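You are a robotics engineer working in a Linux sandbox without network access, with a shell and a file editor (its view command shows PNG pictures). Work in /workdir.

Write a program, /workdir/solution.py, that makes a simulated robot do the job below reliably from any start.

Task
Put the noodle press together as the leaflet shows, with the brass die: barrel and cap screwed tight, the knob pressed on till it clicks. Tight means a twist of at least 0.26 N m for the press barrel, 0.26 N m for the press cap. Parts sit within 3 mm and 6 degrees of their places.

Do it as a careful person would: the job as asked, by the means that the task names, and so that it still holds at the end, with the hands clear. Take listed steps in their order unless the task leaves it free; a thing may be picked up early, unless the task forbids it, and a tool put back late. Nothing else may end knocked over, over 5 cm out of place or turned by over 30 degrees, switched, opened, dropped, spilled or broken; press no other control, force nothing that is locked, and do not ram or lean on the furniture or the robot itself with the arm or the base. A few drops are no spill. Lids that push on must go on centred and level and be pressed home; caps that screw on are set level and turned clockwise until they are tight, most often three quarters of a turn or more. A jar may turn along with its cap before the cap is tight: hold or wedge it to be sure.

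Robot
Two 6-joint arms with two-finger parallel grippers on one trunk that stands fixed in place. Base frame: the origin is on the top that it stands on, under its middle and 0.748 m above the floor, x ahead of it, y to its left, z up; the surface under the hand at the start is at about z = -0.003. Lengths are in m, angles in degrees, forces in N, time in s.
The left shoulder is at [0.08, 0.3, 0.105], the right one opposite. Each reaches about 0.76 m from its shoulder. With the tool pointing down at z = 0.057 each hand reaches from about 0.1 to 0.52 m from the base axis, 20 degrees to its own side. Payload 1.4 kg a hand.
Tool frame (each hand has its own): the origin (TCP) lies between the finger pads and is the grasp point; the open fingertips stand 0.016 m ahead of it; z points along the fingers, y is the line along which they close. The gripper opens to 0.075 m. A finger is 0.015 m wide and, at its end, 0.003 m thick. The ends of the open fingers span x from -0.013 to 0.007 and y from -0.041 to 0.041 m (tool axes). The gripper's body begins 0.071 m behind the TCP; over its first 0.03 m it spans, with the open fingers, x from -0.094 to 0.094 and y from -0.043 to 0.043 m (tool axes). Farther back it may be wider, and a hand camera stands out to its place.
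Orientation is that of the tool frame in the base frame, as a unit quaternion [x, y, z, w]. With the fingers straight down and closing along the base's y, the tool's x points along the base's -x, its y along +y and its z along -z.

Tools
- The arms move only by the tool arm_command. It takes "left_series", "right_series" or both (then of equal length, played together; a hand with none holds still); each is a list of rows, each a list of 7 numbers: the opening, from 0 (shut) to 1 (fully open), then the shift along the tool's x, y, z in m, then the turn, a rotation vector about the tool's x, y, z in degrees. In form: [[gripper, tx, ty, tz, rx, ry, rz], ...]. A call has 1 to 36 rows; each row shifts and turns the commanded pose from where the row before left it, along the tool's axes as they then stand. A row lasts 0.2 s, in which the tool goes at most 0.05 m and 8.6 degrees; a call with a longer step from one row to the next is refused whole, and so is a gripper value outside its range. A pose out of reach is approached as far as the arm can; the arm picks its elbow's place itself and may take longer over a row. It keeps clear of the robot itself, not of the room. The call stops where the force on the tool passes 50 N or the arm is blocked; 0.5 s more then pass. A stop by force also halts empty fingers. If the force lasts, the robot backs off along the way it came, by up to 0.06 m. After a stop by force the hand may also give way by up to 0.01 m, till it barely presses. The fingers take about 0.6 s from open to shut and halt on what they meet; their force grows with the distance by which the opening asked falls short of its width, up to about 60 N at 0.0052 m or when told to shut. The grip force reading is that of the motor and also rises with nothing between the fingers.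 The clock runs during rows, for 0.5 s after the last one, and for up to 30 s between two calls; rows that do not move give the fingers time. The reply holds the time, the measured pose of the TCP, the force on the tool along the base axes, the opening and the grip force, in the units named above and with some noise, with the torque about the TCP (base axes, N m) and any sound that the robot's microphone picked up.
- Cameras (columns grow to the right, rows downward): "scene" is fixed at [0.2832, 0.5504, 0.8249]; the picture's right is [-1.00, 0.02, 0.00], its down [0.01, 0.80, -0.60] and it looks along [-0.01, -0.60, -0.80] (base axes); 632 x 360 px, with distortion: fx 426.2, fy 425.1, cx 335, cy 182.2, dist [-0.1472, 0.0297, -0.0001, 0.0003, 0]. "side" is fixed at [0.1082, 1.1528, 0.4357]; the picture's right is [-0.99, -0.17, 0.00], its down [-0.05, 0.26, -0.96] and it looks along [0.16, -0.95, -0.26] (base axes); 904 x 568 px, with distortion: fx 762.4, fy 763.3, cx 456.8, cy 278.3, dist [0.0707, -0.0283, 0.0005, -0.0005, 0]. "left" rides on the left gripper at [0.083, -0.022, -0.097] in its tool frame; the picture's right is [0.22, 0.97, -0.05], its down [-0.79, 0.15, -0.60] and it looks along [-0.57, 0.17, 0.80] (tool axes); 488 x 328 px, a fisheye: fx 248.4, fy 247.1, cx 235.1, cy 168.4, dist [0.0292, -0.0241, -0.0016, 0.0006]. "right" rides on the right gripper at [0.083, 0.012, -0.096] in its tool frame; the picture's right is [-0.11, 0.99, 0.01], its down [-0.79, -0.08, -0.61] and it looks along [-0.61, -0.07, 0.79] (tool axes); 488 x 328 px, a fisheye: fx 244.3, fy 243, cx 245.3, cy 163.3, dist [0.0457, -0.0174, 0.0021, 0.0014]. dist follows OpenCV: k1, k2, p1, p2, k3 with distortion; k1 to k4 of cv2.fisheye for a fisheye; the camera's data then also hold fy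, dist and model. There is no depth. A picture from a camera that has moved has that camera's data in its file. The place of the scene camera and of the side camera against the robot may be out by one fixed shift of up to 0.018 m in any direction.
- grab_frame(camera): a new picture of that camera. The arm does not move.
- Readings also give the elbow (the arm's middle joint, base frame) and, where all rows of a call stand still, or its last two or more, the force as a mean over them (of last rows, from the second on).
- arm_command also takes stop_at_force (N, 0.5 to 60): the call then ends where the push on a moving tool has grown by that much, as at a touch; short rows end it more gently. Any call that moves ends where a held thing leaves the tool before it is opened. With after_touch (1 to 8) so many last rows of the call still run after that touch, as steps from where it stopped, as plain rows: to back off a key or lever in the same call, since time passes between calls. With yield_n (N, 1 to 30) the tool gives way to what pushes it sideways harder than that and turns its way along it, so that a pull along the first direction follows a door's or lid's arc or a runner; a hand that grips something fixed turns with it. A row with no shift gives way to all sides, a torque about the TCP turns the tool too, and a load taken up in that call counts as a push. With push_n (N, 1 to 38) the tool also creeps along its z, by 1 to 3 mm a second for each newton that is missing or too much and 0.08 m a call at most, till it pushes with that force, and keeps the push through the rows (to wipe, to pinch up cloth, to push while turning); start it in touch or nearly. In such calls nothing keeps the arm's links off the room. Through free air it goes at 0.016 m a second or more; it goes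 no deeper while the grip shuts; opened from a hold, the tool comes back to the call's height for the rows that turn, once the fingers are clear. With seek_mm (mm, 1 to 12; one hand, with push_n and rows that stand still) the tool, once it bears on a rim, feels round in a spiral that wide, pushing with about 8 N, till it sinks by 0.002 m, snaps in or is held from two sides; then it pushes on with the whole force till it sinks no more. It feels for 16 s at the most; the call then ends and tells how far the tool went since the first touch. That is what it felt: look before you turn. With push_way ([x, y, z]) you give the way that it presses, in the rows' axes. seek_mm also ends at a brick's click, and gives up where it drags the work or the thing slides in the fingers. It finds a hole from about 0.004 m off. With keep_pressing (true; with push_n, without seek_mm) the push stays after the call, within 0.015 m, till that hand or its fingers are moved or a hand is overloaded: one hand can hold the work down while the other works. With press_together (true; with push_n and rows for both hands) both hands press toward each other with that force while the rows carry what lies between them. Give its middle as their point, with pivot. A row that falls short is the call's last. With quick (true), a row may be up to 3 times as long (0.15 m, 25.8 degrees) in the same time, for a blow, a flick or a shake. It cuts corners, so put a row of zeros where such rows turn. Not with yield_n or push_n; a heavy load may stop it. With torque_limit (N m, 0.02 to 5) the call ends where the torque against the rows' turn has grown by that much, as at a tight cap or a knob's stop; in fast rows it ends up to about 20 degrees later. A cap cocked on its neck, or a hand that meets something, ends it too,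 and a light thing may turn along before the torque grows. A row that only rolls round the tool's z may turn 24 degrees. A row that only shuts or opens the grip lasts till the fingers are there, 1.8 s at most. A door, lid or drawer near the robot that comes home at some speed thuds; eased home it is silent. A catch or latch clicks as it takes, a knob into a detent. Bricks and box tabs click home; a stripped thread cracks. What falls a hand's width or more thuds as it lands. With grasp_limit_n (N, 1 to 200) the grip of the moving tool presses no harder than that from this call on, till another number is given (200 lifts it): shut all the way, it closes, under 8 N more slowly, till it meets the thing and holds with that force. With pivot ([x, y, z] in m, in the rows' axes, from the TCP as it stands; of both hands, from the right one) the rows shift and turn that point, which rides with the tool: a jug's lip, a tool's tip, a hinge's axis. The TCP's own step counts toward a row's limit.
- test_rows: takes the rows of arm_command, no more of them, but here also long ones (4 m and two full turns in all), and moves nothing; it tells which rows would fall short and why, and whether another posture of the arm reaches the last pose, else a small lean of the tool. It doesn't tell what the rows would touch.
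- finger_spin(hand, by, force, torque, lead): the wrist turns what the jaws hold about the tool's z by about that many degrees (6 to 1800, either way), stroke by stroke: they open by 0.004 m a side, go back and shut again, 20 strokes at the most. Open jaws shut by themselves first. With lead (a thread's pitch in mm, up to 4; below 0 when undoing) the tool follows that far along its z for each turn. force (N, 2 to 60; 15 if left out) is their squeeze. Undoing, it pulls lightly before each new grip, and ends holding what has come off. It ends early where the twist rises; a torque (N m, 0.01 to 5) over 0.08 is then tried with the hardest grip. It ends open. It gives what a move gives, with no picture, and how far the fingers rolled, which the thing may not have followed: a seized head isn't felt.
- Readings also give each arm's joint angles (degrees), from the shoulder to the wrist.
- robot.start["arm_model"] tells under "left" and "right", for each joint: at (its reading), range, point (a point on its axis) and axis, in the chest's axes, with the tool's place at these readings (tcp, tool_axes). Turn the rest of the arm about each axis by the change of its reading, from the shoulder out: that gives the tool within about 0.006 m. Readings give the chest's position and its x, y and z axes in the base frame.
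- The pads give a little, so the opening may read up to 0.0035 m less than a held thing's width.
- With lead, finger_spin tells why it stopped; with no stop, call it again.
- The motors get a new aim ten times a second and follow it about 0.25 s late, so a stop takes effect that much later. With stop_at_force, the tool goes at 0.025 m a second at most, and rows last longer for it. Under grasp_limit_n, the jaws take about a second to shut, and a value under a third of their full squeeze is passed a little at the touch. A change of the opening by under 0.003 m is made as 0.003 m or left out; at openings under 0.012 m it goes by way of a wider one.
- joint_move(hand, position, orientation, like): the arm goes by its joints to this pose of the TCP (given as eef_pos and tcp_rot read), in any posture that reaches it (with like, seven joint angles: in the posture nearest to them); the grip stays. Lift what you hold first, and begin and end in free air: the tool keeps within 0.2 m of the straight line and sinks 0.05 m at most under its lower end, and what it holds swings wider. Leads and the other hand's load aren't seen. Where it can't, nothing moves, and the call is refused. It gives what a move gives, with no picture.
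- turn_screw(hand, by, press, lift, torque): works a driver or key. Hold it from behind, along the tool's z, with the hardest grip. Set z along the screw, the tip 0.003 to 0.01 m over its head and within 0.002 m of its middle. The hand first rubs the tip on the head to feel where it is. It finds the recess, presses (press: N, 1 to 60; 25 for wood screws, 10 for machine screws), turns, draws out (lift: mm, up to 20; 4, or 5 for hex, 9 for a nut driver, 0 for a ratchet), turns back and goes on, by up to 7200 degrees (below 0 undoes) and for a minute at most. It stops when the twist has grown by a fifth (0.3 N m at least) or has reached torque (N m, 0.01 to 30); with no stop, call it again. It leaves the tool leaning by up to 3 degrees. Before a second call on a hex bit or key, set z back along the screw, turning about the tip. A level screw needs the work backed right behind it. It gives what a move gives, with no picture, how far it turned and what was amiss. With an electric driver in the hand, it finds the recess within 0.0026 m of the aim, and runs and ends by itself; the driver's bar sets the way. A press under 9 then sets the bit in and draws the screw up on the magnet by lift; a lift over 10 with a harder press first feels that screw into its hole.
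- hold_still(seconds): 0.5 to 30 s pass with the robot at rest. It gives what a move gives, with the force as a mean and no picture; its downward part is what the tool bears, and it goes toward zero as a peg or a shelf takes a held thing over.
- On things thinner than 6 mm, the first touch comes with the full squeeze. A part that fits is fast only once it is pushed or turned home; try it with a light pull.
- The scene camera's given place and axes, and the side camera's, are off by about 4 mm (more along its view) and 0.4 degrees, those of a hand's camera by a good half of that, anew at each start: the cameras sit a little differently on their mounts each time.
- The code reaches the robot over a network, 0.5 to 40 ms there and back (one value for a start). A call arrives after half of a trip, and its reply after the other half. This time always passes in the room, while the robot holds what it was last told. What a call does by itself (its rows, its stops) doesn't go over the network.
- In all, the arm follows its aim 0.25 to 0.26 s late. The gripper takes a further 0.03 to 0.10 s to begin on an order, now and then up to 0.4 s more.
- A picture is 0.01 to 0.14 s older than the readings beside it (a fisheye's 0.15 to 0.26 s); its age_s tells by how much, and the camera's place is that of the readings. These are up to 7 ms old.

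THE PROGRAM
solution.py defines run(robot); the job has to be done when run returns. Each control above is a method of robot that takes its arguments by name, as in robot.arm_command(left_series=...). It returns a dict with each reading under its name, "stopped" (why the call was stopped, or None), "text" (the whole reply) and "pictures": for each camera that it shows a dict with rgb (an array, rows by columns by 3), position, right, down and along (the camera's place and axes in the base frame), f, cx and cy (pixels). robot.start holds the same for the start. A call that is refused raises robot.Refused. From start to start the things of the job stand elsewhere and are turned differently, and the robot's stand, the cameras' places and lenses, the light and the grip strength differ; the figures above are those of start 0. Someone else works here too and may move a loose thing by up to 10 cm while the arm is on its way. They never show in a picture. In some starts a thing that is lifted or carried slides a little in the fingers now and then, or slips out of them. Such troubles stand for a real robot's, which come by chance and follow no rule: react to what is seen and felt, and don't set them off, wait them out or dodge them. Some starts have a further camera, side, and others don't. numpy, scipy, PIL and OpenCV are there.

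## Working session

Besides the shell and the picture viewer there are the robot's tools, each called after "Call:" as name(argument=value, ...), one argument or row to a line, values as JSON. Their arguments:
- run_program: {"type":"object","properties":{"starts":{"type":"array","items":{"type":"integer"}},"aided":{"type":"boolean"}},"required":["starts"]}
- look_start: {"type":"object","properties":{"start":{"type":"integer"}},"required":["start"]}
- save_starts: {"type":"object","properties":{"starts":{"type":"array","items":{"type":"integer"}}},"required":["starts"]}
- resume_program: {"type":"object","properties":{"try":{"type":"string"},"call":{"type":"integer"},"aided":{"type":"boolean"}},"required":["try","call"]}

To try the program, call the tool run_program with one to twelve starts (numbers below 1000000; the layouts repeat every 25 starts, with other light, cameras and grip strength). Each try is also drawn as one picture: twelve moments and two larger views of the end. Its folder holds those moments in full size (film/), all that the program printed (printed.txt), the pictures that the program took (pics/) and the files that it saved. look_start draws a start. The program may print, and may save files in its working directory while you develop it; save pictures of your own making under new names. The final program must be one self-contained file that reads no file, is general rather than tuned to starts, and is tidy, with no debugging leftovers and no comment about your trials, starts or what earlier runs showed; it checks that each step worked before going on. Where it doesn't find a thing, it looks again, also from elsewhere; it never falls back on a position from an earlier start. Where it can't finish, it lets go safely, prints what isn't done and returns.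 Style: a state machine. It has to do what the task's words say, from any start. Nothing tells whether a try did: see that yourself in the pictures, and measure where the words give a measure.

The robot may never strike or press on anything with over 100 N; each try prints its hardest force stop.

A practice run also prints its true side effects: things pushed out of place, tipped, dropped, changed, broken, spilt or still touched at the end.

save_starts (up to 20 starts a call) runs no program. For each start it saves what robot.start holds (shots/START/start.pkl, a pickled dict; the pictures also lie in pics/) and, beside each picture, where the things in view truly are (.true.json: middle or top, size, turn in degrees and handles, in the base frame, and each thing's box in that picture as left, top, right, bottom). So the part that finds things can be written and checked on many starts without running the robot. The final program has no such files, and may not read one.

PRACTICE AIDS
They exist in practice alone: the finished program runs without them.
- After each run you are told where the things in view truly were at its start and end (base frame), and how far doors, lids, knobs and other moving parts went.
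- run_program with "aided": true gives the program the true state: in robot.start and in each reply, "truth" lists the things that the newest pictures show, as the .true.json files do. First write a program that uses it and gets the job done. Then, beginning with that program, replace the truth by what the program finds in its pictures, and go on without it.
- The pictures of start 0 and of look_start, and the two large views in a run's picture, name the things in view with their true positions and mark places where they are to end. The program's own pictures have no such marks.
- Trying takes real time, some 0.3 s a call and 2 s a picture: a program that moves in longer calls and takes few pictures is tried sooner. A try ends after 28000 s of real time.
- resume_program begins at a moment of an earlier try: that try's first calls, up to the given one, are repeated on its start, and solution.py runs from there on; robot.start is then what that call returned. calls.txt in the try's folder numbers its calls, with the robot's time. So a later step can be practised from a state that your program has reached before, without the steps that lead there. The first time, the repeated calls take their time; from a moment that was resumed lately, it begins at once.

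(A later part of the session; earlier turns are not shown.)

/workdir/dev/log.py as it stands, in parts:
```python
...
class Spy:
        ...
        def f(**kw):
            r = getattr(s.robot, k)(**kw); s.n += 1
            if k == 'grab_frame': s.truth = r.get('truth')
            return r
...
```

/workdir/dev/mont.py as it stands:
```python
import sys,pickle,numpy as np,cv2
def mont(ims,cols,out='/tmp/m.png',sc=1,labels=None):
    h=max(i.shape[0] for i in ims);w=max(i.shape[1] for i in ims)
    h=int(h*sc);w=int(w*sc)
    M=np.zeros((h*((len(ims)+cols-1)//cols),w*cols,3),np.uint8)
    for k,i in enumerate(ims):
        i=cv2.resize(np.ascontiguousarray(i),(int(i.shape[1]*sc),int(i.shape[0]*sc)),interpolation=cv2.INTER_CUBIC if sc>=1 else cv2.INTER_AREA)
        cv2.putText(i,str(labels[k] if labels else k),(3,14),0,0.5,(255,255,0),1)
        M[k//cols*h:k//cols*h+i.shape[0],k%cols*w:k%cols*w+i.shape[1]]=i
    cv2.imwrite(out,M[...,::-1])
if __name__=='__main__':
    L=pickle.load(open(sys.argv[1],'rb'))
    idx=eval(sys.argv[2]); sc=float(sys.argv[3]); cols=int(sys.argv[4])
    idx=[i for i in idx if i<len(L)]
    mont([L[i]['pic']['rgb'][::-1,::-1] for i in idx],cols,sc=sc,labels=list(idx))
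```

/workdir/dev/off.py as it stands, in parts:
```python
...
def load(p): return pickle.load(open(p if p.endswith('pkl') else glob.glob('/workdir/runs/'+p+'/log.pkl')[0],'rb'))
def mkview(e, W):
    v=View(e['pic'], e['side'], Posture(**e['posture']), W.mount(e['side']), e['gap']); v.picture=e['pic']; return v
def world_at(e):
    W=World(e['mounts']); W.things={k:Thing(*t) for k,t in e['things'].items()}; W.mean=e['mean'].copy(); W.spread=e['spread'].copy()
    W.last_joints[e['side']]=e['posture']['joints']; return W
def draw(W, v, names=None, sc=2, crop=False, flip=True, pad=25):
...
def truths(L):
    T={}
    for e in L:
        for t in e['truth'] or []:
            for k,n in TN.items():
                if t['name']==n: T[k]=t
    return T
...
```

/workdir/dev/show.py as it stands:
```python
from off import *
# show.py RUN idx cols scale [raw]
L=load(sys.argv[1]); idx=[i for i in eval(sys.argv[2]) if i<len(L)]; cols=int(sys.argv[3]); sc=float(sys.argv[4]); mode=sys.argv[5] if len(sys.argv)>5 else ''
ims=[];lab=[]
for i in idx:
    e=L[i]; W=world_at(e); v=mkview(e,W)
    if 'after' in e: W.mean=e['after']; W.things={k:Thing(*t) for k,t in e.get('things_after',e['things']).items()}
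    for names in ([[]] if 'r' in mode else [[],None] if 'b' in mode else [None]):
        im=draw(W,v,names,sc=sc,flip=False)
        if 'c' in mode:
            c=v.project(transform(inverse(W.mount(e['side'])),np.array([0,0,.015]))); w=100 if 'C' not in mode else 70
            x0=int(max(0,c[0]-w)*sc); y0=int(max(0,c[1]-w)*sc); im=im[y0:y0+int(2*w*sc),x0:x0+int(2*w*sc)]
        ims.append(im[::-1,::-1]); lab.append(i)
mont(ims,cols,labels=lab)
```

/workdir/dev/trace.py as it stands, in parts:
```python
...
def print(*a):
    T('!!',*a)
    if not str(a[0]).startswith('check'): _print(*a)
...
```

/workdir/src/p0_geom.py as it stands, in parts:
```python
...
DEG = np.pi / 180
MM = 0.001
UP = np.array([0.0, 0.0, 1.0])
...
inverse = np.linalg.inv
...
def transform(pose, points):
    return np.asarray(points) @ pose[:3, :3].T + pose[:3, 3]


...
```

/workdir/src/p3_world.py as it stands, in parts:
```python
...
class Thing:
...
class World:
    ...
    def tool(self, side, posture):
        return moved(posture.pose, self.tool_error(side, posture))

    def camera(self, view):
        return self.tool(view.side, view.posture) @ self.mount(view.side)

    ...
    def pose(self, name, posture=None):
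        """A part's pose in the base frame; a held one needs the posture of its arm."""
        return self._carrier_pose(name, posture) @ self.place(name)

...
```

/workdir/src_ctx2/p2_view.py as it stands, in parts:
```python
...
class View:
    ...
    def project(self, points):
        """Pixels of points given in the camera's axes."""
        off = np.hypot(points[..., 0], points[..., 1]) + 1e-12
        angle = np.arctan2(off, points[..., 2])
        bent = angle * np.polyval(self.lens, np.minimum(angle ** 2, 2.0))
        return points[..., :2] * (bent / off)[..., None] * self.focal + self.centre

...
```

```bash
cd /workdir; awk '/== TAKE \[.cap/{p=1} p' runs/016_start15/trace.txt | grep -v '^        \.' | head -62 | cut -c1-175
```

```text
== TAKE ['cap'] left call 427 t 524.0 lean 36
   pic51 cap 0.63/1.0/77 0.63/1.0/78 [ 0.1 -0.1  0.  -0.   0.   0. ] at [174.5  -6.4  -1.6] ([0.177, -0.008], [-0.005, 0.014], -7.0, 0) 
   pic52 cap 0.58/1.0/75 0.58/1.0/76 [-0.1  0.1  0.1 -0.  -0.   0. ] at [174.4  -6.3  -1.5] ([0.177, -0.008], [-0.005, 0.014], -7.0, 0) 
   pic53 cap 0.66/1.0/87 0.68/1.0/89 [0.1 0.1 0.1 0.  0.  0. ] at [174.5  -6.2  -1.4] ([0.177, -0.008], [-0.005, 0.014], -7.0, 0) 
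   lower False [-128.6 -405.     4.1    0.    -0. ] miss [-0.6 -0.4 -1.5 -0.1  0.5 -0.9] [-0.7  0.9  1.8]
   gap 57.7 size 0.957
!! TAKE: the fingers have missed the cap
== CHOOSE ['cap'] left call 444 t 547.4 lean 26
== TAKE ['cap'] left call 448 t 553.6 lean 26
   pic54 cap 0.65/1.0/81 0.65/1.0/82 [ 0.   0.1  0.  -0.   0.   0. ] at [174.5  -6.1  -1.4] ([0.177, -0.007], [-0.005, 0.014], -7.0, 0) 
   pic55 cap 0.62/1.0/80 0.62/1.0/81 [ 0.   0.1  0.1 -0.   0.  -0. ] at [174.5  -6.   -1.3] ([0.177, -0.007], [-0.005, 0.014], -7.0, 0) 
   pic56 cap 0.75/1.0/95 0.76/1.0/97 [-0.1  0.1  0.3  0.   0.   0. ] at [174.5  -5.9  -1.1] ([0.177, -0.007], [-0.005, 0.014], -7.0, 0) 
   lower False [-128.5 -404.7    4.1    0.    -0. ] miss [-0.9  0.7  0.   0.4  0.1  0.1] [-1.7  0.   3.5]
   gap 57.7 size 0.956
!! TAKE: the fingers have missed the cap
== CHOOSE ['cap'] left call 465 t 573.0 lean 26
== TAKE ['cap'] left call 469 t 579.2 lean 26
   pic57 cap 0.65/1.0/81 0.65/1.0/82 [ 0.   0.  -0.1 -0.  -0.   0. ] at [174.5  -5.8  -1.1] ([0.177, -0.006], [-0.005, 0.014], -8.0, 0) 
   pic58 cap 0.65/1.0/84 0.65/1.0/84 [ 0.   0.1 -0.  -0.   0.   0. ] at [174.5  -5.8  -1.1] ([0.177, -0.006], [-0.005, 0.014], -8.0, 0) 
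   pic59 cap 0.75/1.0/93 0.75/1.0/94 [ 0.  0.  0. -0.  0.  0.] at [174.5  -5.7  -1.1] ([0.177, -0.006], [-0.005, 0.014], -8.0, 0) 
   lower False [-128.4 -404.6    4.1    0.     0. ] miss [ 0.4 -0.3  0.7  0.1 -0.1  0.1] [0.  0.  2.1]
   gap 57.3 size 0.956
   pic60 cap 0.71/0.9/56 0.75/0.9/88 [ 1.   2.   0.3 -0.1 -0.3  1.1] at [174.6  -0.5  19.3] ([0.178, -0.001], [0.013, 0.033], -7.0, 1) 
== CARRY ['cap'] left call 488 t 599.9 lean 26
   HEARD thud [2.5 0.1 2.4]
!! CARRY: the cap has slipped out of the fingers
== CHOOSE ['cap'] left call 489 t 607.9 lean 26
== SEARCH ['cap'] left call 493 t 614.4 lean 26
   find cap False 3 last pic 63 
   find cap True 14 last pic 77 [203.8   3.2  -2.4]
== CHOOSE ['cap'] right call 528 t 664.3 lean 26
== TAKE ['cap'] right call 528 t 664.3 lean 26
   pic78 cap 0.85/1.0/107 0.85/1.0/107 [ 0.2 -0.3  0.3 -0.   0.  -0. ] at [203.9   2.9  -2.2] ([0.206, 0.0], [-0.005, 0.014], 6.0, 0) 
   pic79 cap 0.86/1.0/105 0.86/1.0/110 [-0.5  0.1  0.1 -0.  -0.  -0. ] at [203.5   3.   -2. ] ([0.206, 0.0], [-0.005, 0.014], 6.0, 0) 
   pic80 cap 0.85/1.0/111 0.85/1.0/111 [ 0.   0.   0.3  0.   0.  -0. ] at [203.5   3.   -1.7] ([0.206, 0.0], [-0.005, 0.014], 6.0, 0) 
   lower False [ -98.  -395.9    3.2    0.    -0. ] miss [ 0.4 -0.8  0.5 -0.1  0.  -0.3] [ 0.6 -0.4  2.5]
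   gap 53.3 size 0.956
   pic81 cap 0.91/0.8/114 0.92/0.8/115 [-0.1 -0.3  0.3  0.1  0.1 -0.1] at [202.5   1.6  21.7] ([0.205, -0.001], [0.017, 0.036], 6.0, 0) 
== CARRY ['cap'] left call 547 t 689.4 lean 26
   pic82 cap 0.88/0.8/103 0.88/0.8/106 [ 0.2  0.  -0.1  0.  -0.1 -0. ] at [251.8 361.7 230.5] ([0.261, 0.358], [0.227, 0.247], 88.0, 1) 
   pic82 stand 0.86/0.4/103 0.86/0.4/104 [ 0.7  0.3  0.  -0.   0.   1.8] at [297.9 381.8  -4.8] ([0.309, 0.377], [-0.009, 0.084], -81.0, 0) 
   pic83 cap 0.92/0.8/108 0.93/0.8/109 [ 0.1 -0.  -0.   0.   0.  -0. ] at [296.9 380.1 230.6] ([0.307, 0.375], [0.227, 0.247], 54.0, 0) 
   pic83 stand 0.91/0.2/114 0.91/0.2/115 [ 0.8  0.6  0.2 -0.   0.  -0.1] at [298.7 382.4  -4.6] ([0.309, 0.377], [-0.009, 0.084], -81.0, 0) 
   pic84 cap 0.93/0.8/111 0.93/0.8/111 [ 0.  0. -0.  0.  0. -0.] at [298.2 378.8 231.7] ([0.307, 0.375], [0.228, 0.249], 123.0, 1) 
   pic84 stand 0.82/0.3/102 0.83/0.3/106 [ 0.4 -0.4 -0.4  0.  -0.  -0.7] at [299.1 382.1  -5.1] ([0.309, 0.377], [-0.009, 0.084], -81.0, 0) 
== INSERT ['cap'] left call 554 t 706.3 lean 26
   pic85 cap 0.90/0.8/105 0.91/0.8/105 [ 0.1  0.  -0.  -0.  -0.  -0. ] at [298.5 381.  218.9] ([0.308, 0.376], [0.216, 0.236], 88.0, 0) 
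   pic85 stand 0.91/0.2/112 0.90/0.2/114 [-0.6 -0.1  0.3 -0.  -0.   0. ] at [298.5 382.   -4.8] ([0.309, 0.377], [-0.009, 0.084], -81.0, 0) 
   lower False [ -0.4  -0.6 198.3   0.1   0.1] miss [-0.  -0.9 -0.3  0.1 -0.1  0.1] [2.1 0.3 1.7]
   lower False [  0.1  -0.3 174.4  -1.2  -0.4] miss [-0.9 -0.8 -4.3 -0.4  1.1  0.5] [ 2.2 -2.5  7.7]
== RELEASE ['cap'] left call 597 t 741.5 lean 26
== CHECK ['cap'] left call 601 t 747.6 lean 26
   pic86 stand 0.82/0.5/103 0.82/0.5/103 [ 0.6 -0.4  0.1 -0.   0.  -1. ] at [299.1 381.6  -4.7] ([0.308, 0.376], [-0.009, 0.084], -81.0, 0) 
!! check cap 0.8436160825605412 0.9560439560439561 0.1751009273045806 [ 0.1  -0.5  -0.6   0.33 -0.36 -0.  ]
== SCREW ['cap'] left call 602 t 747.6 lean 26
   pic87 stand 0.87/0.4/104 0.88/0.4/105 [ 0.2  0.1 -0.2  0.  -0.   0.3] at [299.3 381.8  -4.8] ([0.308, 0.376], [-0.009, 0.084], -81.0, 0) 
   gap 53.6 size 0.958
   stroke h 175.4 ([0.308, 0.376], [0.16, 0.179], 88.0, 0) 7 8 6 10 7 7 6 7 11 11 | F 9 9 10 9 8 6 5 2 5 2
   pic88 stand 0.86/0.4/105 0.86/0.4/105 [-0.8  0.1 -0.1  0.  -0.  -0.8] at [298.5 381.9  -5. ] ([0.307, 0.377], [-0.009, 0.084], -82.0, 0) 
   gap 53.3 size 0.958
   stroke h 174.7 ([0.307, 0.377], [0.159, 0.179], -31.0, 0) 9 9 8 11 9 13 7 10 11 13 | F 10 8 8 7 6 5 3 1 4 2
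   pic89 stand 0.86/0.4/103 0.86/0.4/103 [ 0.1  0.3 -0.1  0.  -0.   0.2] at [298.6 382.2  -5.1] ([0.307, 0.377], [-0.009, 0.084], -82.0, 0) 
```

View /workdir/runs/016_start15/film.png

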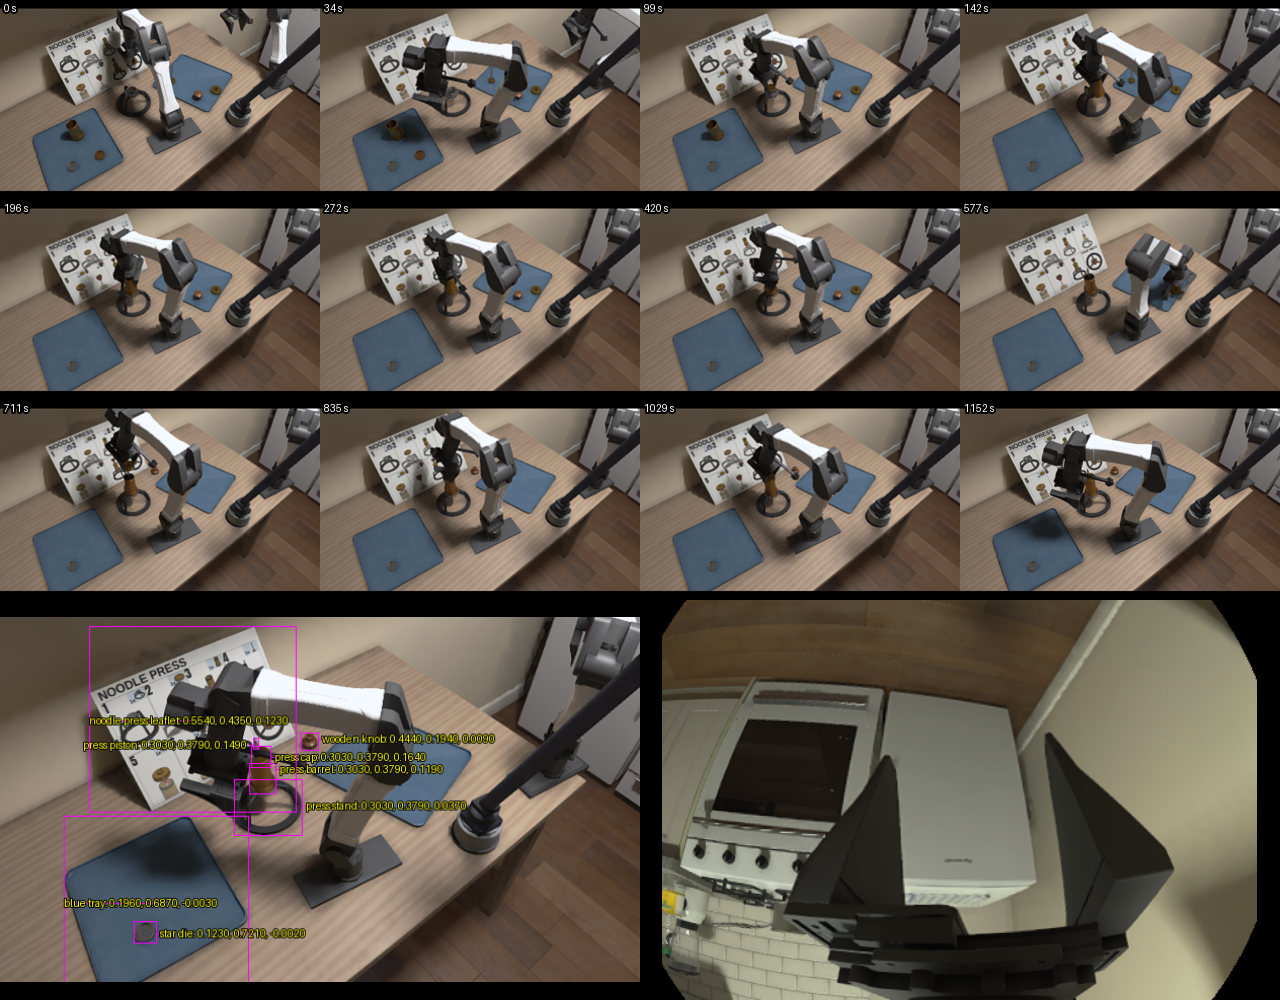

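```bash
cd /workdir/dev; python3 show.py 016_start15 "[51,53,60,61,62,63,78,80,81]" 3 1 ; python3 - <<'E'
from off import *
L=load('016_start15')
for i,e in enumerate(L):
    kn=[t for t in e['truth'] or [] if t['name']=='wooden knob']
    if i<14 and e['side']=='right' or 56<i<84 or i>98: print(i,e['call'],e['side'][0],(e['posture']['pose'][:3,3]).round(2),(e['posture']['joints']/DEG).round(),kn and (kn[0]['centre'],kn[0]['tilt']))
E
```

```text
7 19 r [ 0.34 -0.3   0.2 ] [-0. -1. 87. 78. 90.  0.] ([0.182, 0.095, 0.013], 0)
8 21 r [ 0.38 -0.15  0.2 ] [25. 11. 76. 72. 90. -0.] ([0.182, 0.095, 0.013], 0)
9 23 r [ 0.25 -0.11  0.2 ] [45. -2. 89. 78. 89. -0.] ([0.182, 0.095, 0.013], 0)
10 25 r [ 0.14 -0.16  0.2 ] [ 60. -28. 107.  82.  90.  -0.] ([0.182, 0.095, 0.013], 0)
11 27 r [ 0.21 -0.25  0.2 ] [ 20. -27. 107.  82.  90.  -0.] ([0.182, 0.095, 0.013], 0)
12 29 r [ 0.21 -0.36  0.2 ] [-20. -27. 107.  82.  90.   0.] ([0.182, 0.095, 0.013], 0)
13 31 r [ 0.17 -0.46  0.2 ] [-55. -20. 103.  79.  90.   0.] ([0.182, 0.095, 0.013], 0)
57 471 l [0.15 0.04 0.07] [ 70. -16. 133.  34.  89.  -2.] ([0.171, 0.057, 0.013], 0)
58 473 l [0.16 0.02 0.05] [ 70.  -9. 132.  29.  89.  -2.] ([0.171, 0.057, 0.013], 0)
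59 479 l [ 0.17 -0.01  0.03] [ 70.   1. 128.  23.  90.  -1.] ([0.171, 0.057, 0.013], 0)
60 488 l [ 0.17 -0.01  0.04] [ 70.   0. 126.  27.  90.   1.] ([0.174, 0.061, 0.028], 3)
61 495 l [0.16 0.33 0.2 ] [-16. -53. 117.  82.  92.   1.] ([0.444, 0.194, 0.009], 180)
62 497 l [0.2  0.27 0.2 ] [ 13. -42. 115.  83. 105.  64.] ([0.444, 0.194, 0.009], 180)
63 499 l [0.16 0.4  0.2 ] [-45. -43. 116.  83.  78. -62.] ([0.444, 0.194, 0.009], 180)
64 501 l [0.35 0.29 0.2 ] [ 2. -0. 88. 75. 90. -1.] ([0.444, 0.194, 0.009], 180)
65 503 l [0.39 0.14 0.2 ] [26. 11. 76. 70. 90. -0.] ([0.444, 0.194, 0.009], 180)
66 505 l [0.26 0.1  0.2 ] [45. -3. 90. 76. 90. -1.] ([0.444, 0.194, 0.009], 180)
67 507 l [0.15 0.15 0.2 ] [ 59. -29. 108.  79.  89.  -1.] ([0.444, 0.194, 0.009], 180)
68 509 l [0.22 0.24 0.2 ] [ 21. -27. 108.  80.  90.  -1.] ([0.444, 0.194, 0.009], 180)
69 511 l [0.22 0.35 0.2 ] [-18. -27. 108.  80.  91.   0.] ([0.444, 0.194, 0.009], 180)
70 513 l [0.18 0.46 0.2 ] [-52. -20. 104.  77.  92.   1.] ([0.444, 0.194, 0.009], 180)
71 516 r [ 0.34 -0.31  0.2 ] [-1.  0. 87. 78. 90. -1.] ([0.444, 0.194, 0.009], 180)
72 518 r [ 0.39 -0.16  0.2 ] [24. 12. 74. 73. 90. -1.] ([0.444, 0.194, 0.009], 180)
73 520 r [ 0.25 -0.11  0.2 ] [44. -1. 89. 79. 90. -1.] ([0.444, 0.194, 0.009], 180)
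74 522 r [ 0.14 -0.16  0.2 ] [ 58. -26. 107.  83.  90.  -1.] ([0.444, 0.194, 0.009], 180)
75 524 r [ 0.21 -0.25  0.2 ] [ 19. -26. 107.  83.  91.  -0.] ([0.444, 0.194, 0.009], 180)
76 526 r [ 0.21 -0.36  0.2 ] [-21. -27. 107.  83.  91.   0.] ([0.444, 0.194, 0.009], 180)
77 528 r [ 0.17 -0.46  0.2 ] [-55. -19. 103.  80.  92.   1.] ([0.444, 0.194, 0.009], 180)
78 531 l [0.18 0.05 0.07] [ 65. -15. 132.  35.  90.  -0.] ([0.444, 0.194, 0.009], 180)
79 533 l [0.18 0.03 0.05] [ 65.  -8. 131.  29.  90.   0.] ([0.444, 0.194, 0.009], 180)
80 539 l [ 0.2  -0.    0.03] [ 65.   2. 127.  23.  90.   0.] ([0.444, 0.194, 0.009], 180)
81 547 l [ 0.2  -0.    0.04] [ 66.   1. 125.  26.  90.  -0.] ([0.444, 0.194, 0.009], 180)
82 550 l [0.26 0.36 0.25] [-16. -23.  95.  80.  91.   0.] ([0.444, 0.194, 0.009], 180)
83 552 l [0.3  0.38 0.25] [-23. -10.  86.  82.  75. -37.] ([0.444, 0.194, 0.009], 180)
99 841 l [0.12 0.12 0.08] [ 84. -35. 140.  53. 115.  47.] ([0.444, 0.194, 0.009], 180)
100 843 l [0.13 0.19 0.21] [ 59. -40. 112.  82.  91.  -1.] ([0.444, 0.194, 0.009], 180)
101 845 l [0.08 0.14 0.21] [ 85. -31. 108.  85. 104.  57.] ([0.444, 0.194, 0.009], 180)
102 847 l [0.2  0.21 0.2 ] [ 34. -31. 108.  85.  77. -60.] ([0.444, 0.194, 0.009], 180)
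103 849 l [0.35 0.3  0.2 ] [ 2. -1. 87. 76. 91. -1.] ([0.444, 0.194, 0.009], 180)
104 851 l [0.39 0.14 0.2 ] [26. 11. 75. 70. 91. -1.] ([0.444, 0.194, 0.009], 180)
105 853 l [0.26 0.1  0.2 ] [46. -2. 88. 77. 91. -0.] ([0.444, 0.194, 0.009], 180)
106 855 l [0.15 0.16 0.21] [ 60. -27. 106.  81.  91.  -1.] ([0.444, 0.194, 0.009], 180)
107 857 l [0.22 0.24 0.2 ] [ 21. -27. 106.  82.  91.  -1.] ([0.444, 0.194, 0.009], 180)
108 859 l [0.22 0.36 0.2 ] [-17. -27. 107.  81.  92.   1.] ([0.444, 0.194, 0.009], 180)
109 861 l [0.18 0.47 0.2 ] [-52. -19. 103.  77.  92.   1.] ([0.444, 0.194, 0.009], 180)
110 864 r [ 0.34 -0.3   0.19] [-1.  0. 88. 78. 90. -1.] ([0.444, 0.194, 0.009], 180)
111 866 r [ 0.39 -0.16  0.19] [24. 12. 76. 72. 90. -1.] ([0.444, 0.194, 0.009], 180)
112 868 r [ 0.26 -0.11  0.2 ] [44. -1. 89. 78. 90. -0.] ([0.444, 0.194, 0.009], 180)
113 870 r [ 0.15 -0.17  0.2 ] [ 58. -27. 108.  83.  90.  -2.] ([0.444, 0.194, 0.009], 180)
114 872 r [ 0.21 -0.25  0.2 ] [ 19. -27. 107.  83.  90.  -0.] ([0.444, 0.194, 0.009], 180)
115 874 r [ 0.21 -0.36  0.2 ] [-20. -27. 108.  83.  91.   1.] ([0.444, 0.194, 0.009], 180)
116 876 r [ 0.17 -0.46  0.2 ] [-55. -19. 103.  80.  92.   1.] ([0.444, 0.194, 0.009], 180)
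117 878 r [ 0.32 -0.48  0.2 ] [-34.   6.  81.  77.  91.   1.] ([0.444, 0.194, 0.009], 180)
118 880 r [ 0.45 -0.38  0.2 ] [-11.  19.  66.  73.  91.  -0.] ([0.444, 0.194, 0.009], 180)
119 882 r [ 0.29 -0.24  0.2 ] [14. -7. 94. 80. 90. -0.] ([0.444, 0.194, 0.009], 180)
120 884 r [ 0.37 -0.05  0.2 ] [39. 19. 66. 73. 90. -1.] ([0.444, 0.194, 0.009], 180)
121 886 r [ 0.18 -0.08  0.2 ] [60. -7. 94. 78. 90. -2.] ([0.444, 0.194, 0.009], 180)
122 888 r [ 0.16 -0.23  0.2 ] [ 37. -43. 115.  81.  89.  -2.] ([0.444, 0.194, 0.009], 180)
123 890 r [ 0.18 -0.31  0.2 ] [ -2. -43. 115.  82.  90.  -1.] ([0.444, 0.194, 0.009], 180)
124 892 r [ 0.09 -0.49  0.2 ] [-80. -19. 104.  79.  91.   0.] ([0.444, 0.194, 0.009], 180)
125 894 r [ 0.17 -0.46  0.2 ] [-55. -19. 103.  79.  91.   0.] ([0.444, 0.194, 0.009], 180)
126 897 l [0.33 0.48 0.2 ] [-33.   6.  81.  73.  92.   1.] ([0.444, 0.194, 0.009], 180)
127 899 l [0.46 0.36 0.2 ] [-8. 19. 66. 70. 92.  0.] ([0.444, 0.194, 0.009], 180)
128 901 l [0.3  0.23 0.21] [16. -8. 93. 78. 91. -0.] ([0.444, 0.194, 0.009], 180)
129 903 l [0.37 0.03 0.21] [41. 18. 65. 71. 91. -0.] ([0.444, 0.194, 0.009], 180)
130 905 l [0.18 0.07 0.21] [63. -7. 93. 77. 91. -0.] ([0.444, 0.194, 0.009], 180)
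131 907 l [0.16 0.22 0.2 ] [ 41. -37. 111.  84.  91.  -1.] ([0.444, 0.194, 0.009], 180)
132 909 l [0.19 0.3  0.2 ] [  2. -37. 111.  84.  92.  -0.] ([0.444, 0.194, 0.009], 180)
133 911 l [0.1 0.5 0.2] [-76. -21. 104.  77.  93.   2.] ([0.444, 0.194, 0.009], 180)
134 913 l [0.18 0.47 0.2 ] [-52. -20. 103.  77.  92.   2.] ([0.444, 0.194, 0.009], 180)
```

View /tmp/m.png

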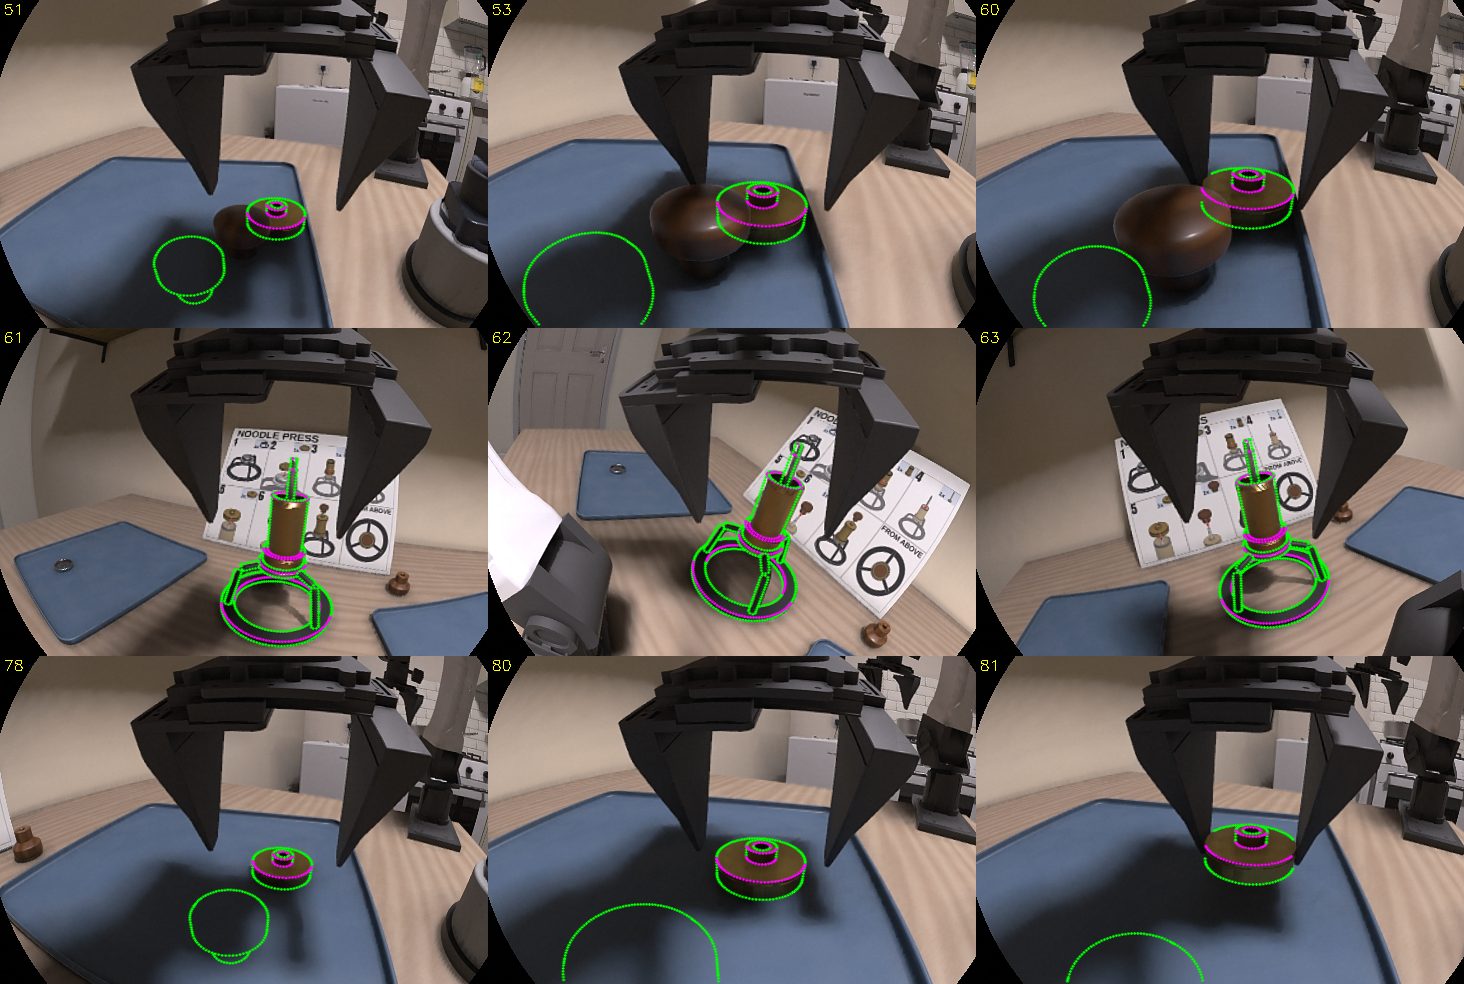

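```bash
cd /workdir/dev; python3 - <<'E'
from off import *
L=load('016_start15')
for i in (50,51,53,56,59,60):
    e=L[i]; W=world_at(e); v=mkview(e,W); W.mean=e.get('after',e['mean']); Tl=W.tool('left',v.posture)
    T=truths([e]); print(i,e['gap'],Tl[:3,3]*1e3,{k:(transform(inverse(Tl),T[k]['centre'])*1e3).round() for k in('knob','cap') if k in T},[ (T[k]['centre'],T[k]['yaw']) for k in ('knob',) if k in T])
ims=[cv2.resize(np.uint8(np.clip((np.asarray(L[i]['pic']['rgb'])/255.)**.55*255,0,255))[::-1,::-1],None,fx=1.6,fy=1.6,interpolation=cv2.INTER_CUBIC) for i in (59,60)]
mont(ims,2,labels=[59,60])
E
python3 -c "
from PIL import Image
im=Image.open('/workdir/runs/016_start15/film/07_577s.png'); print(im.size); w,h=im.size; im.crop((w*.45,0,w,h*.6)).resize((1000,620)).save('/tmp/f.png')"
```

```text
50 0.0747 [226.17 361.18 262.91] {'knob': array([ 271., -223.,  109.]), 'cap': array([ 310., -318.,   91.])} [([0.182, 0.095, 0.013], 128.0)]
51 0.0747 [145.79  56.1   73.44] {'knob': array([ 4., 26., 66.]), 'cap': array([-34.,   5.,  93.])} [([0.18, 0.042, 0.013], 128.0)]
53 0.0747 [172.63  -0.99  26.68] {'knob': array([40., 22., -4.]), 'cap': array([ 2.,  1., 23.])} [([0.18, 0.042, 0.013], 128.0)]
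56 0.0747 [172.33  -0.53  26.29] {'knob': array([ 55.,  19., -12.]), 'cap': array([ 3.,  2., 22.])} [([0.171, 0.057, 0.013], 147.0)]
59 0.0747 [171.64  -0.37  26.04] {'knob': array([ 54.,  19., -12.]), 'cap': array([ 3.,  3., 22.])} [([0.171, 0.057, 0.013], 147.0)]
60 0.0573 [171.38   3.03  36.82] {'knob': array([ 51.,  24., -15.]), 'cap': array([ 0.,  5., 15.])} [([0.174, 0.061, 0.028], 146.0)]
(640, 400)
```

View /tmp/m.png

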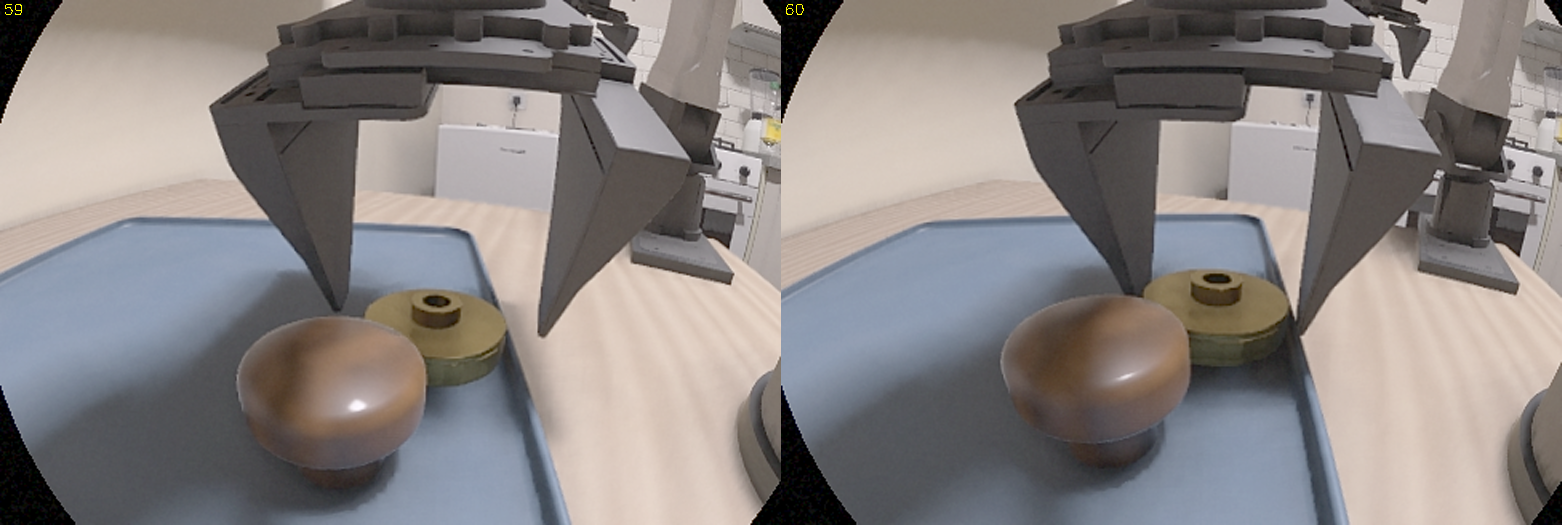

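```bash
cd /workdir; f(){ grep -v '^        \.' runs/016_start$1/trace.txt | grep -B$3 -A$4 "$2" | cut -c1-165; echo; }; f 8 'have missed' 6 8; f 5 'cannot reach' 3 3; f 16 'cannot reach' 3 9; python3 - <<'E'
import json,glob
import numpy as np
from collections import defaultdict
D=defaultdict(list)
for s in range(40):
    T=[]
    for f in glob.glob(f'/workdir/shots/{s}/pics/*.true.json'):
        for t in json.load(open(f))['things']:
            if not any(t['centre']==u['centre'] for u in T): T.append(t)
    trays=[t for t in T if t['name']=='blue tray']
    if s<4: print([(t['size'],t['yaw']) for t in trays])
    for t in T:
        if t['name'] in('brass die','press cap','wooden knob'):
            b=[]
            for y in trays:
                a=np.radians(y['yaw']); d=np.subtract(t['centre'],y['centre'])[:2]; u=np.array([[np.cos(a),np.sin(a)],[-np.sin(a),np.cos(a)]])@d
                b.append(np.min(np.array(y['size'][:2])/2-abs(u))-t['size'][0]/2)
            D[t['name']].append(round(max(b)*1e3))
for k in D: print(k,sorted(D[k]))
E
```

```text
== TAKE ['die'] left call 42 t 72.5 lean 12
   pic19 die 0.79/1.0/81 0.79/1.0/83 [-0.7 -0.3  0.9  0.  -0.  -0. ] at [425.8 479.6   1.2] ([0.414, 0.488], [-0.004, 0.004], -124.0, 0) 
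   pic20 die 0.88/1.0/90 0.88/1.0/90 [ 0.2  0.5 -0.4  0.  -0.  -0. ] at [426.  480.    0.8] ([0.414, 0.488], [-0.004, 0.004], -124.0, 0) 
   pic21 die 0.90/1.0/88 0.90/1.0/93 [ 0.5 -0.1 -0.6 -0.   0.  -0. ] at [426.5 480.    0.2] ([0.414, 0.488], [-0.004, 0.004], -124.0, 0) 
   lower True [ 64.7 198.1   2.3   0.   -0. ] miss [ 1.3 -2.1 -7.1 -1.3 -0.8  0.3] [-4.8 -3.   7.5]
   gap 0.0 size 1.000
!! TAKE: the fingers have missed the die
== CHOOSE ['die'] left call 56 t 88.5 lean 24
== TAKE ['die'] left call 60 t 95.0 lean 24
   pic22 die 0.22/1.0/20 0.82/0.9/64 [ 25.8 -27.2   0.2   0.    0.   -0. ] at [452.3 452.7   0.4] ([0.442, 0.459], [-0.004, 0.004], -121.0, 0) 
   pic23 die 0.88/1.0/79 0.87/1.0/88 [-0.2 -4.  -0.1  0.  -0.   0. ] at [452.1 448.7   0.3] ([0.442, 0.459], [-0.004, 0.004], -121.0, 0) 
   pic24 die 0.78/1.0/76 0.80/1.0/83 [ 0.1  1.3 -0.3  0.  -0.  -0. ] at [452.2 450.    0. ] ([0.442, 0.459], [-0.004, 0.004], -121.0, 0) 
   lower True [ 90.2 168.2   2.   -0.   -0. ] miss [ 0.5  0.7 -4.5 -0.   0.1  0.3] [ 0.4  0.1 10.6]
   gap 41.8 size 1.000
   pic25 die 0.89/0.8/81 0.91/0.8/88 [ 2.6  1.6 -0.4  0.6 -1.  -0. ] at [457.1 450.3  19.8] ([0.446, 0.462], [0.016, 0.023], -112.0, 0) 

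   pic73 knob 0.88/1.0/104 0.89/1.0/108 [-0.4  0.5 -0.4 -0.  -0.   0. ] at [ 300.3 -298.7    3.4] ([0.303, -0.297], [0.001, 0.038], 46.0, 0) 
   lower False [-117.8 -395.4    4.    -0.    -0. ] miss [ 0.   1.9 -0.2 -0.7 -0.1  0.1] [-3.7  9.5 -0.6]
   gap 41.6 size 0.965
!! TAKE: the left hand cannot reach its goal
== CHOOSE ['knob'] left call 765 t 907.5 lean 44
== CARRY ['knob'] left call 765 t 907.5 lean 44
   pic74 knob 0.94/0.7/88 0.94/0.7/90 [ 0.8 -0.8  0.4 -0.7 -0.9  0. ] at [368.6 106.9 234.1] ([0.37, 0.107], [0.232, 0.269], 82.0, 1) 

   pic85 knob 0.87/1.0/107 0.87/1.0/110 [ 0.4 -0.5 -0.2 -0.   0.  -0. ] at [ 201.1 -293.8    7.7] ([0.201, -0.296], [0.004, 0.042], -37.0, 0) 
   lower True [-192.6 -339.1    3.9    0.    -0. ] miss [ -1.5   3.5 -14.5   1.    0.3  -0.2] [-2.9  9.8 -1.6]
   gap 44.6 size 1.023
!! TAKE: the left hand cannot reach its goal
== CHOOSE ['knob'] left call 915 t 1043.2 lean 40
== CARRY ['knob'] left call 915 t 1043.2 lean 40
   pic86 knob 0.97/0.8/97 0.97/0.8/108 [ 0.9 -1.4  5.9 -0.4  0.  -0.1] at [358.5  80.2 261.7] ([0.363, 0.075], [0.258, 0.297], 34.0, 0) 
   pic86 stand 0.78/0.1/92 0.78/0.1/93 [ 0.5  0.2  0.1  0.  -0.   0.1] at [398.6  53.4   3.8] ([0.401, 0.049], [0.0, 0.099], -106.0, 0) 
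   pic87 knob 1.00/0.8/119 1.00/0.8/119 [-0.   0.1 -0.   0.1 -0.  -0. ] at [400.8  54.9 264. ] ([0.405, 0.049], [0.26, 0.3], 0.0, 1) 
   pic87 stand 0.88/0.1/54 0.88/0.1/55 [-0.3  0.1  0.  -0.   0.  -0. ] at [398.3  53.4   3.9] ([0.401, 0.049], [0.0, 0.099], -106.0, 0) 
== INSERT ['knob'] left call 920 t 1056.3 lean 40
   pic88 knob 0.97/0.8/109 0.98/0.8/109 [ 0.1 -0.1 -0.1  0.  -0.  -0. ] at [398.8  53.7 241.9] ([0.404, 0.049], [0.238, 0.278], 34.0, 1) 
   pic88 stand 0.87/0.1/108 0.88/0.1/109 [-0.  -0.1 -0.   0.  -0.  -0. ] at [398.3  53.3   3.8] ([0.401, 0.049], [0.0, 0.099], -106.0, 0) 

[([0.3, 0.32, 0.012], -95.0), ([0.3, 0.32, 0.012], -92.0)]
[([0.3, 0.32, 0.012], -90.0)]
[([0.3, 0.32, 0.012], -98.0), ([0.3, 0.32, 0.012], -105.0)]
[([0.3, 0.32, 0.012], -89.0), ([0.3, 0.32, 0.012], -101.0)]
brass die [-453, -447, -438, -438, 34, 34, 35, 35, 38, 38, 39, 39, 41, 41, 46, 48, 49, 49, 51, 51, 58, 58, 59, 59, 60, 60, 61, 61, 61, 64, 65, 66, 67, 67, 67, 67, 72, 72, 72, 75]
press cap [5, 10, 11, 11, 12, 15, 15, 16, 16, 17, 19, 19, 20, 20, 25, 25, 27, 27, 29, 29, 32, 32, 34, 34, 42, 44, 44, 44, 44, 47, 50, 50, 65, 88, 88, 88, 91, 99, 99, 109]
wooden knob [-4, 3, 11, 11, 18, 18, 23, 24, 25, 36, 36, 36, 42, 42, 43, 43, 43, 43, 46, 46, 49, 51, 51, 52, 52, 52, 52, 56, 56, 58, 62, 62, 64, 64, 68, 89, 89, 92, 92, 94]
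```

```bash
cd /workdir/dev; grep -E '^== (INSERT|CHECK)|pic' ../runs/015_start0/trace.txt | awk '/^==/{printf "\n%s %s",$2,$3} /pic/{printf " %s",$1}' | cut -c1-150; cat > zoom.py <<'E'
from off import *
# zoom.py RUN "[(idx,name,height_mm),..]" halfwidth scale cols
L=load(sys.argv[1]); w=int(sys.argv[3]); sc=int(sys.argv[4]); ims=[]; lab=[]
for i,n,h in eval(sys.argv[2]):
    e=L[i]; W=world_at(e); v=mkview(e,W)
    if 'after' in e: W.mean=e['after']; W.things={k:Thing(*t) for k,t in e['things_after'].items()}
    v.picture=dict(v.picture,rgb=np.uint8((np.asarray(v.picture['rgb'])/255.)**.7*255))
    c=v.project(transform(inverse(W.camera(v)),transform(W.pose(n,v.posture),UP*h*MM*W.size)))
    x0=int(np.clip(c[0]-w,0,488-2*w))*sc; y0=int(np.clip(c[1]-w,0,328-2*w))*sc
    for names in ([],None):
        ims.append(draw(W,v,names,sc=sc,flip=False)[y0:y0+2*w*sc,x0:x0+2*w*sc][::-1,::-1]); lab.append(i)
mont(ims,int(sys.argv[5]),labels=lab)
E
python3 zoom.py 015_start0 "[(18,'stand',92),(21,'stand',96),(22,'stand',92),(27,'stand',92)]" 65 3 4
```

```text
 find find find find find find pic14 pic15 pic16 pic17 pic18 pic18 pic19 pic19 pic20 pic20
INSERT ['die'] pic21 pic21
CHECK ['die'] pic22 pic23 pic24 pic25 pic26 pic27 pic27 pic28 pic28 pic29 pic29
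INSERT ['barrel'] pic30 pic30
CHECK ['barrel'] pic31 pic32 pic33 pic34 pic35 pic36 pic37 pic38 pic39 pic40 pic41 pic42 pic43 pic44
CHECK ['barrel'] pic45 pic46 pic47 pic48 pic49 pic50 pic50
INSERT ['piston'] pic51 pic51
CHECK ['piston'] pic52 pic53 pic54 pic55 pic56 pic57 pic57
INSERT ['cap'] pic58 pic58
CHECK ['cap'] pic59 pic60 pic61 pic62 pic63 pic64 pic65 pic66 pic67 pic68 pic69 pic70 pic71
CHECK ['cap'] pic72 pic73 pic74 pic75 pic76 pic77 pic77
INSERT ['knob'] pic78 pic78 pic79 pic79 pic80 pic80 pic81 pic81 pic82 pic82 pic83 pic83 pic84 pic84
CHECK ['knob'] pic85
```

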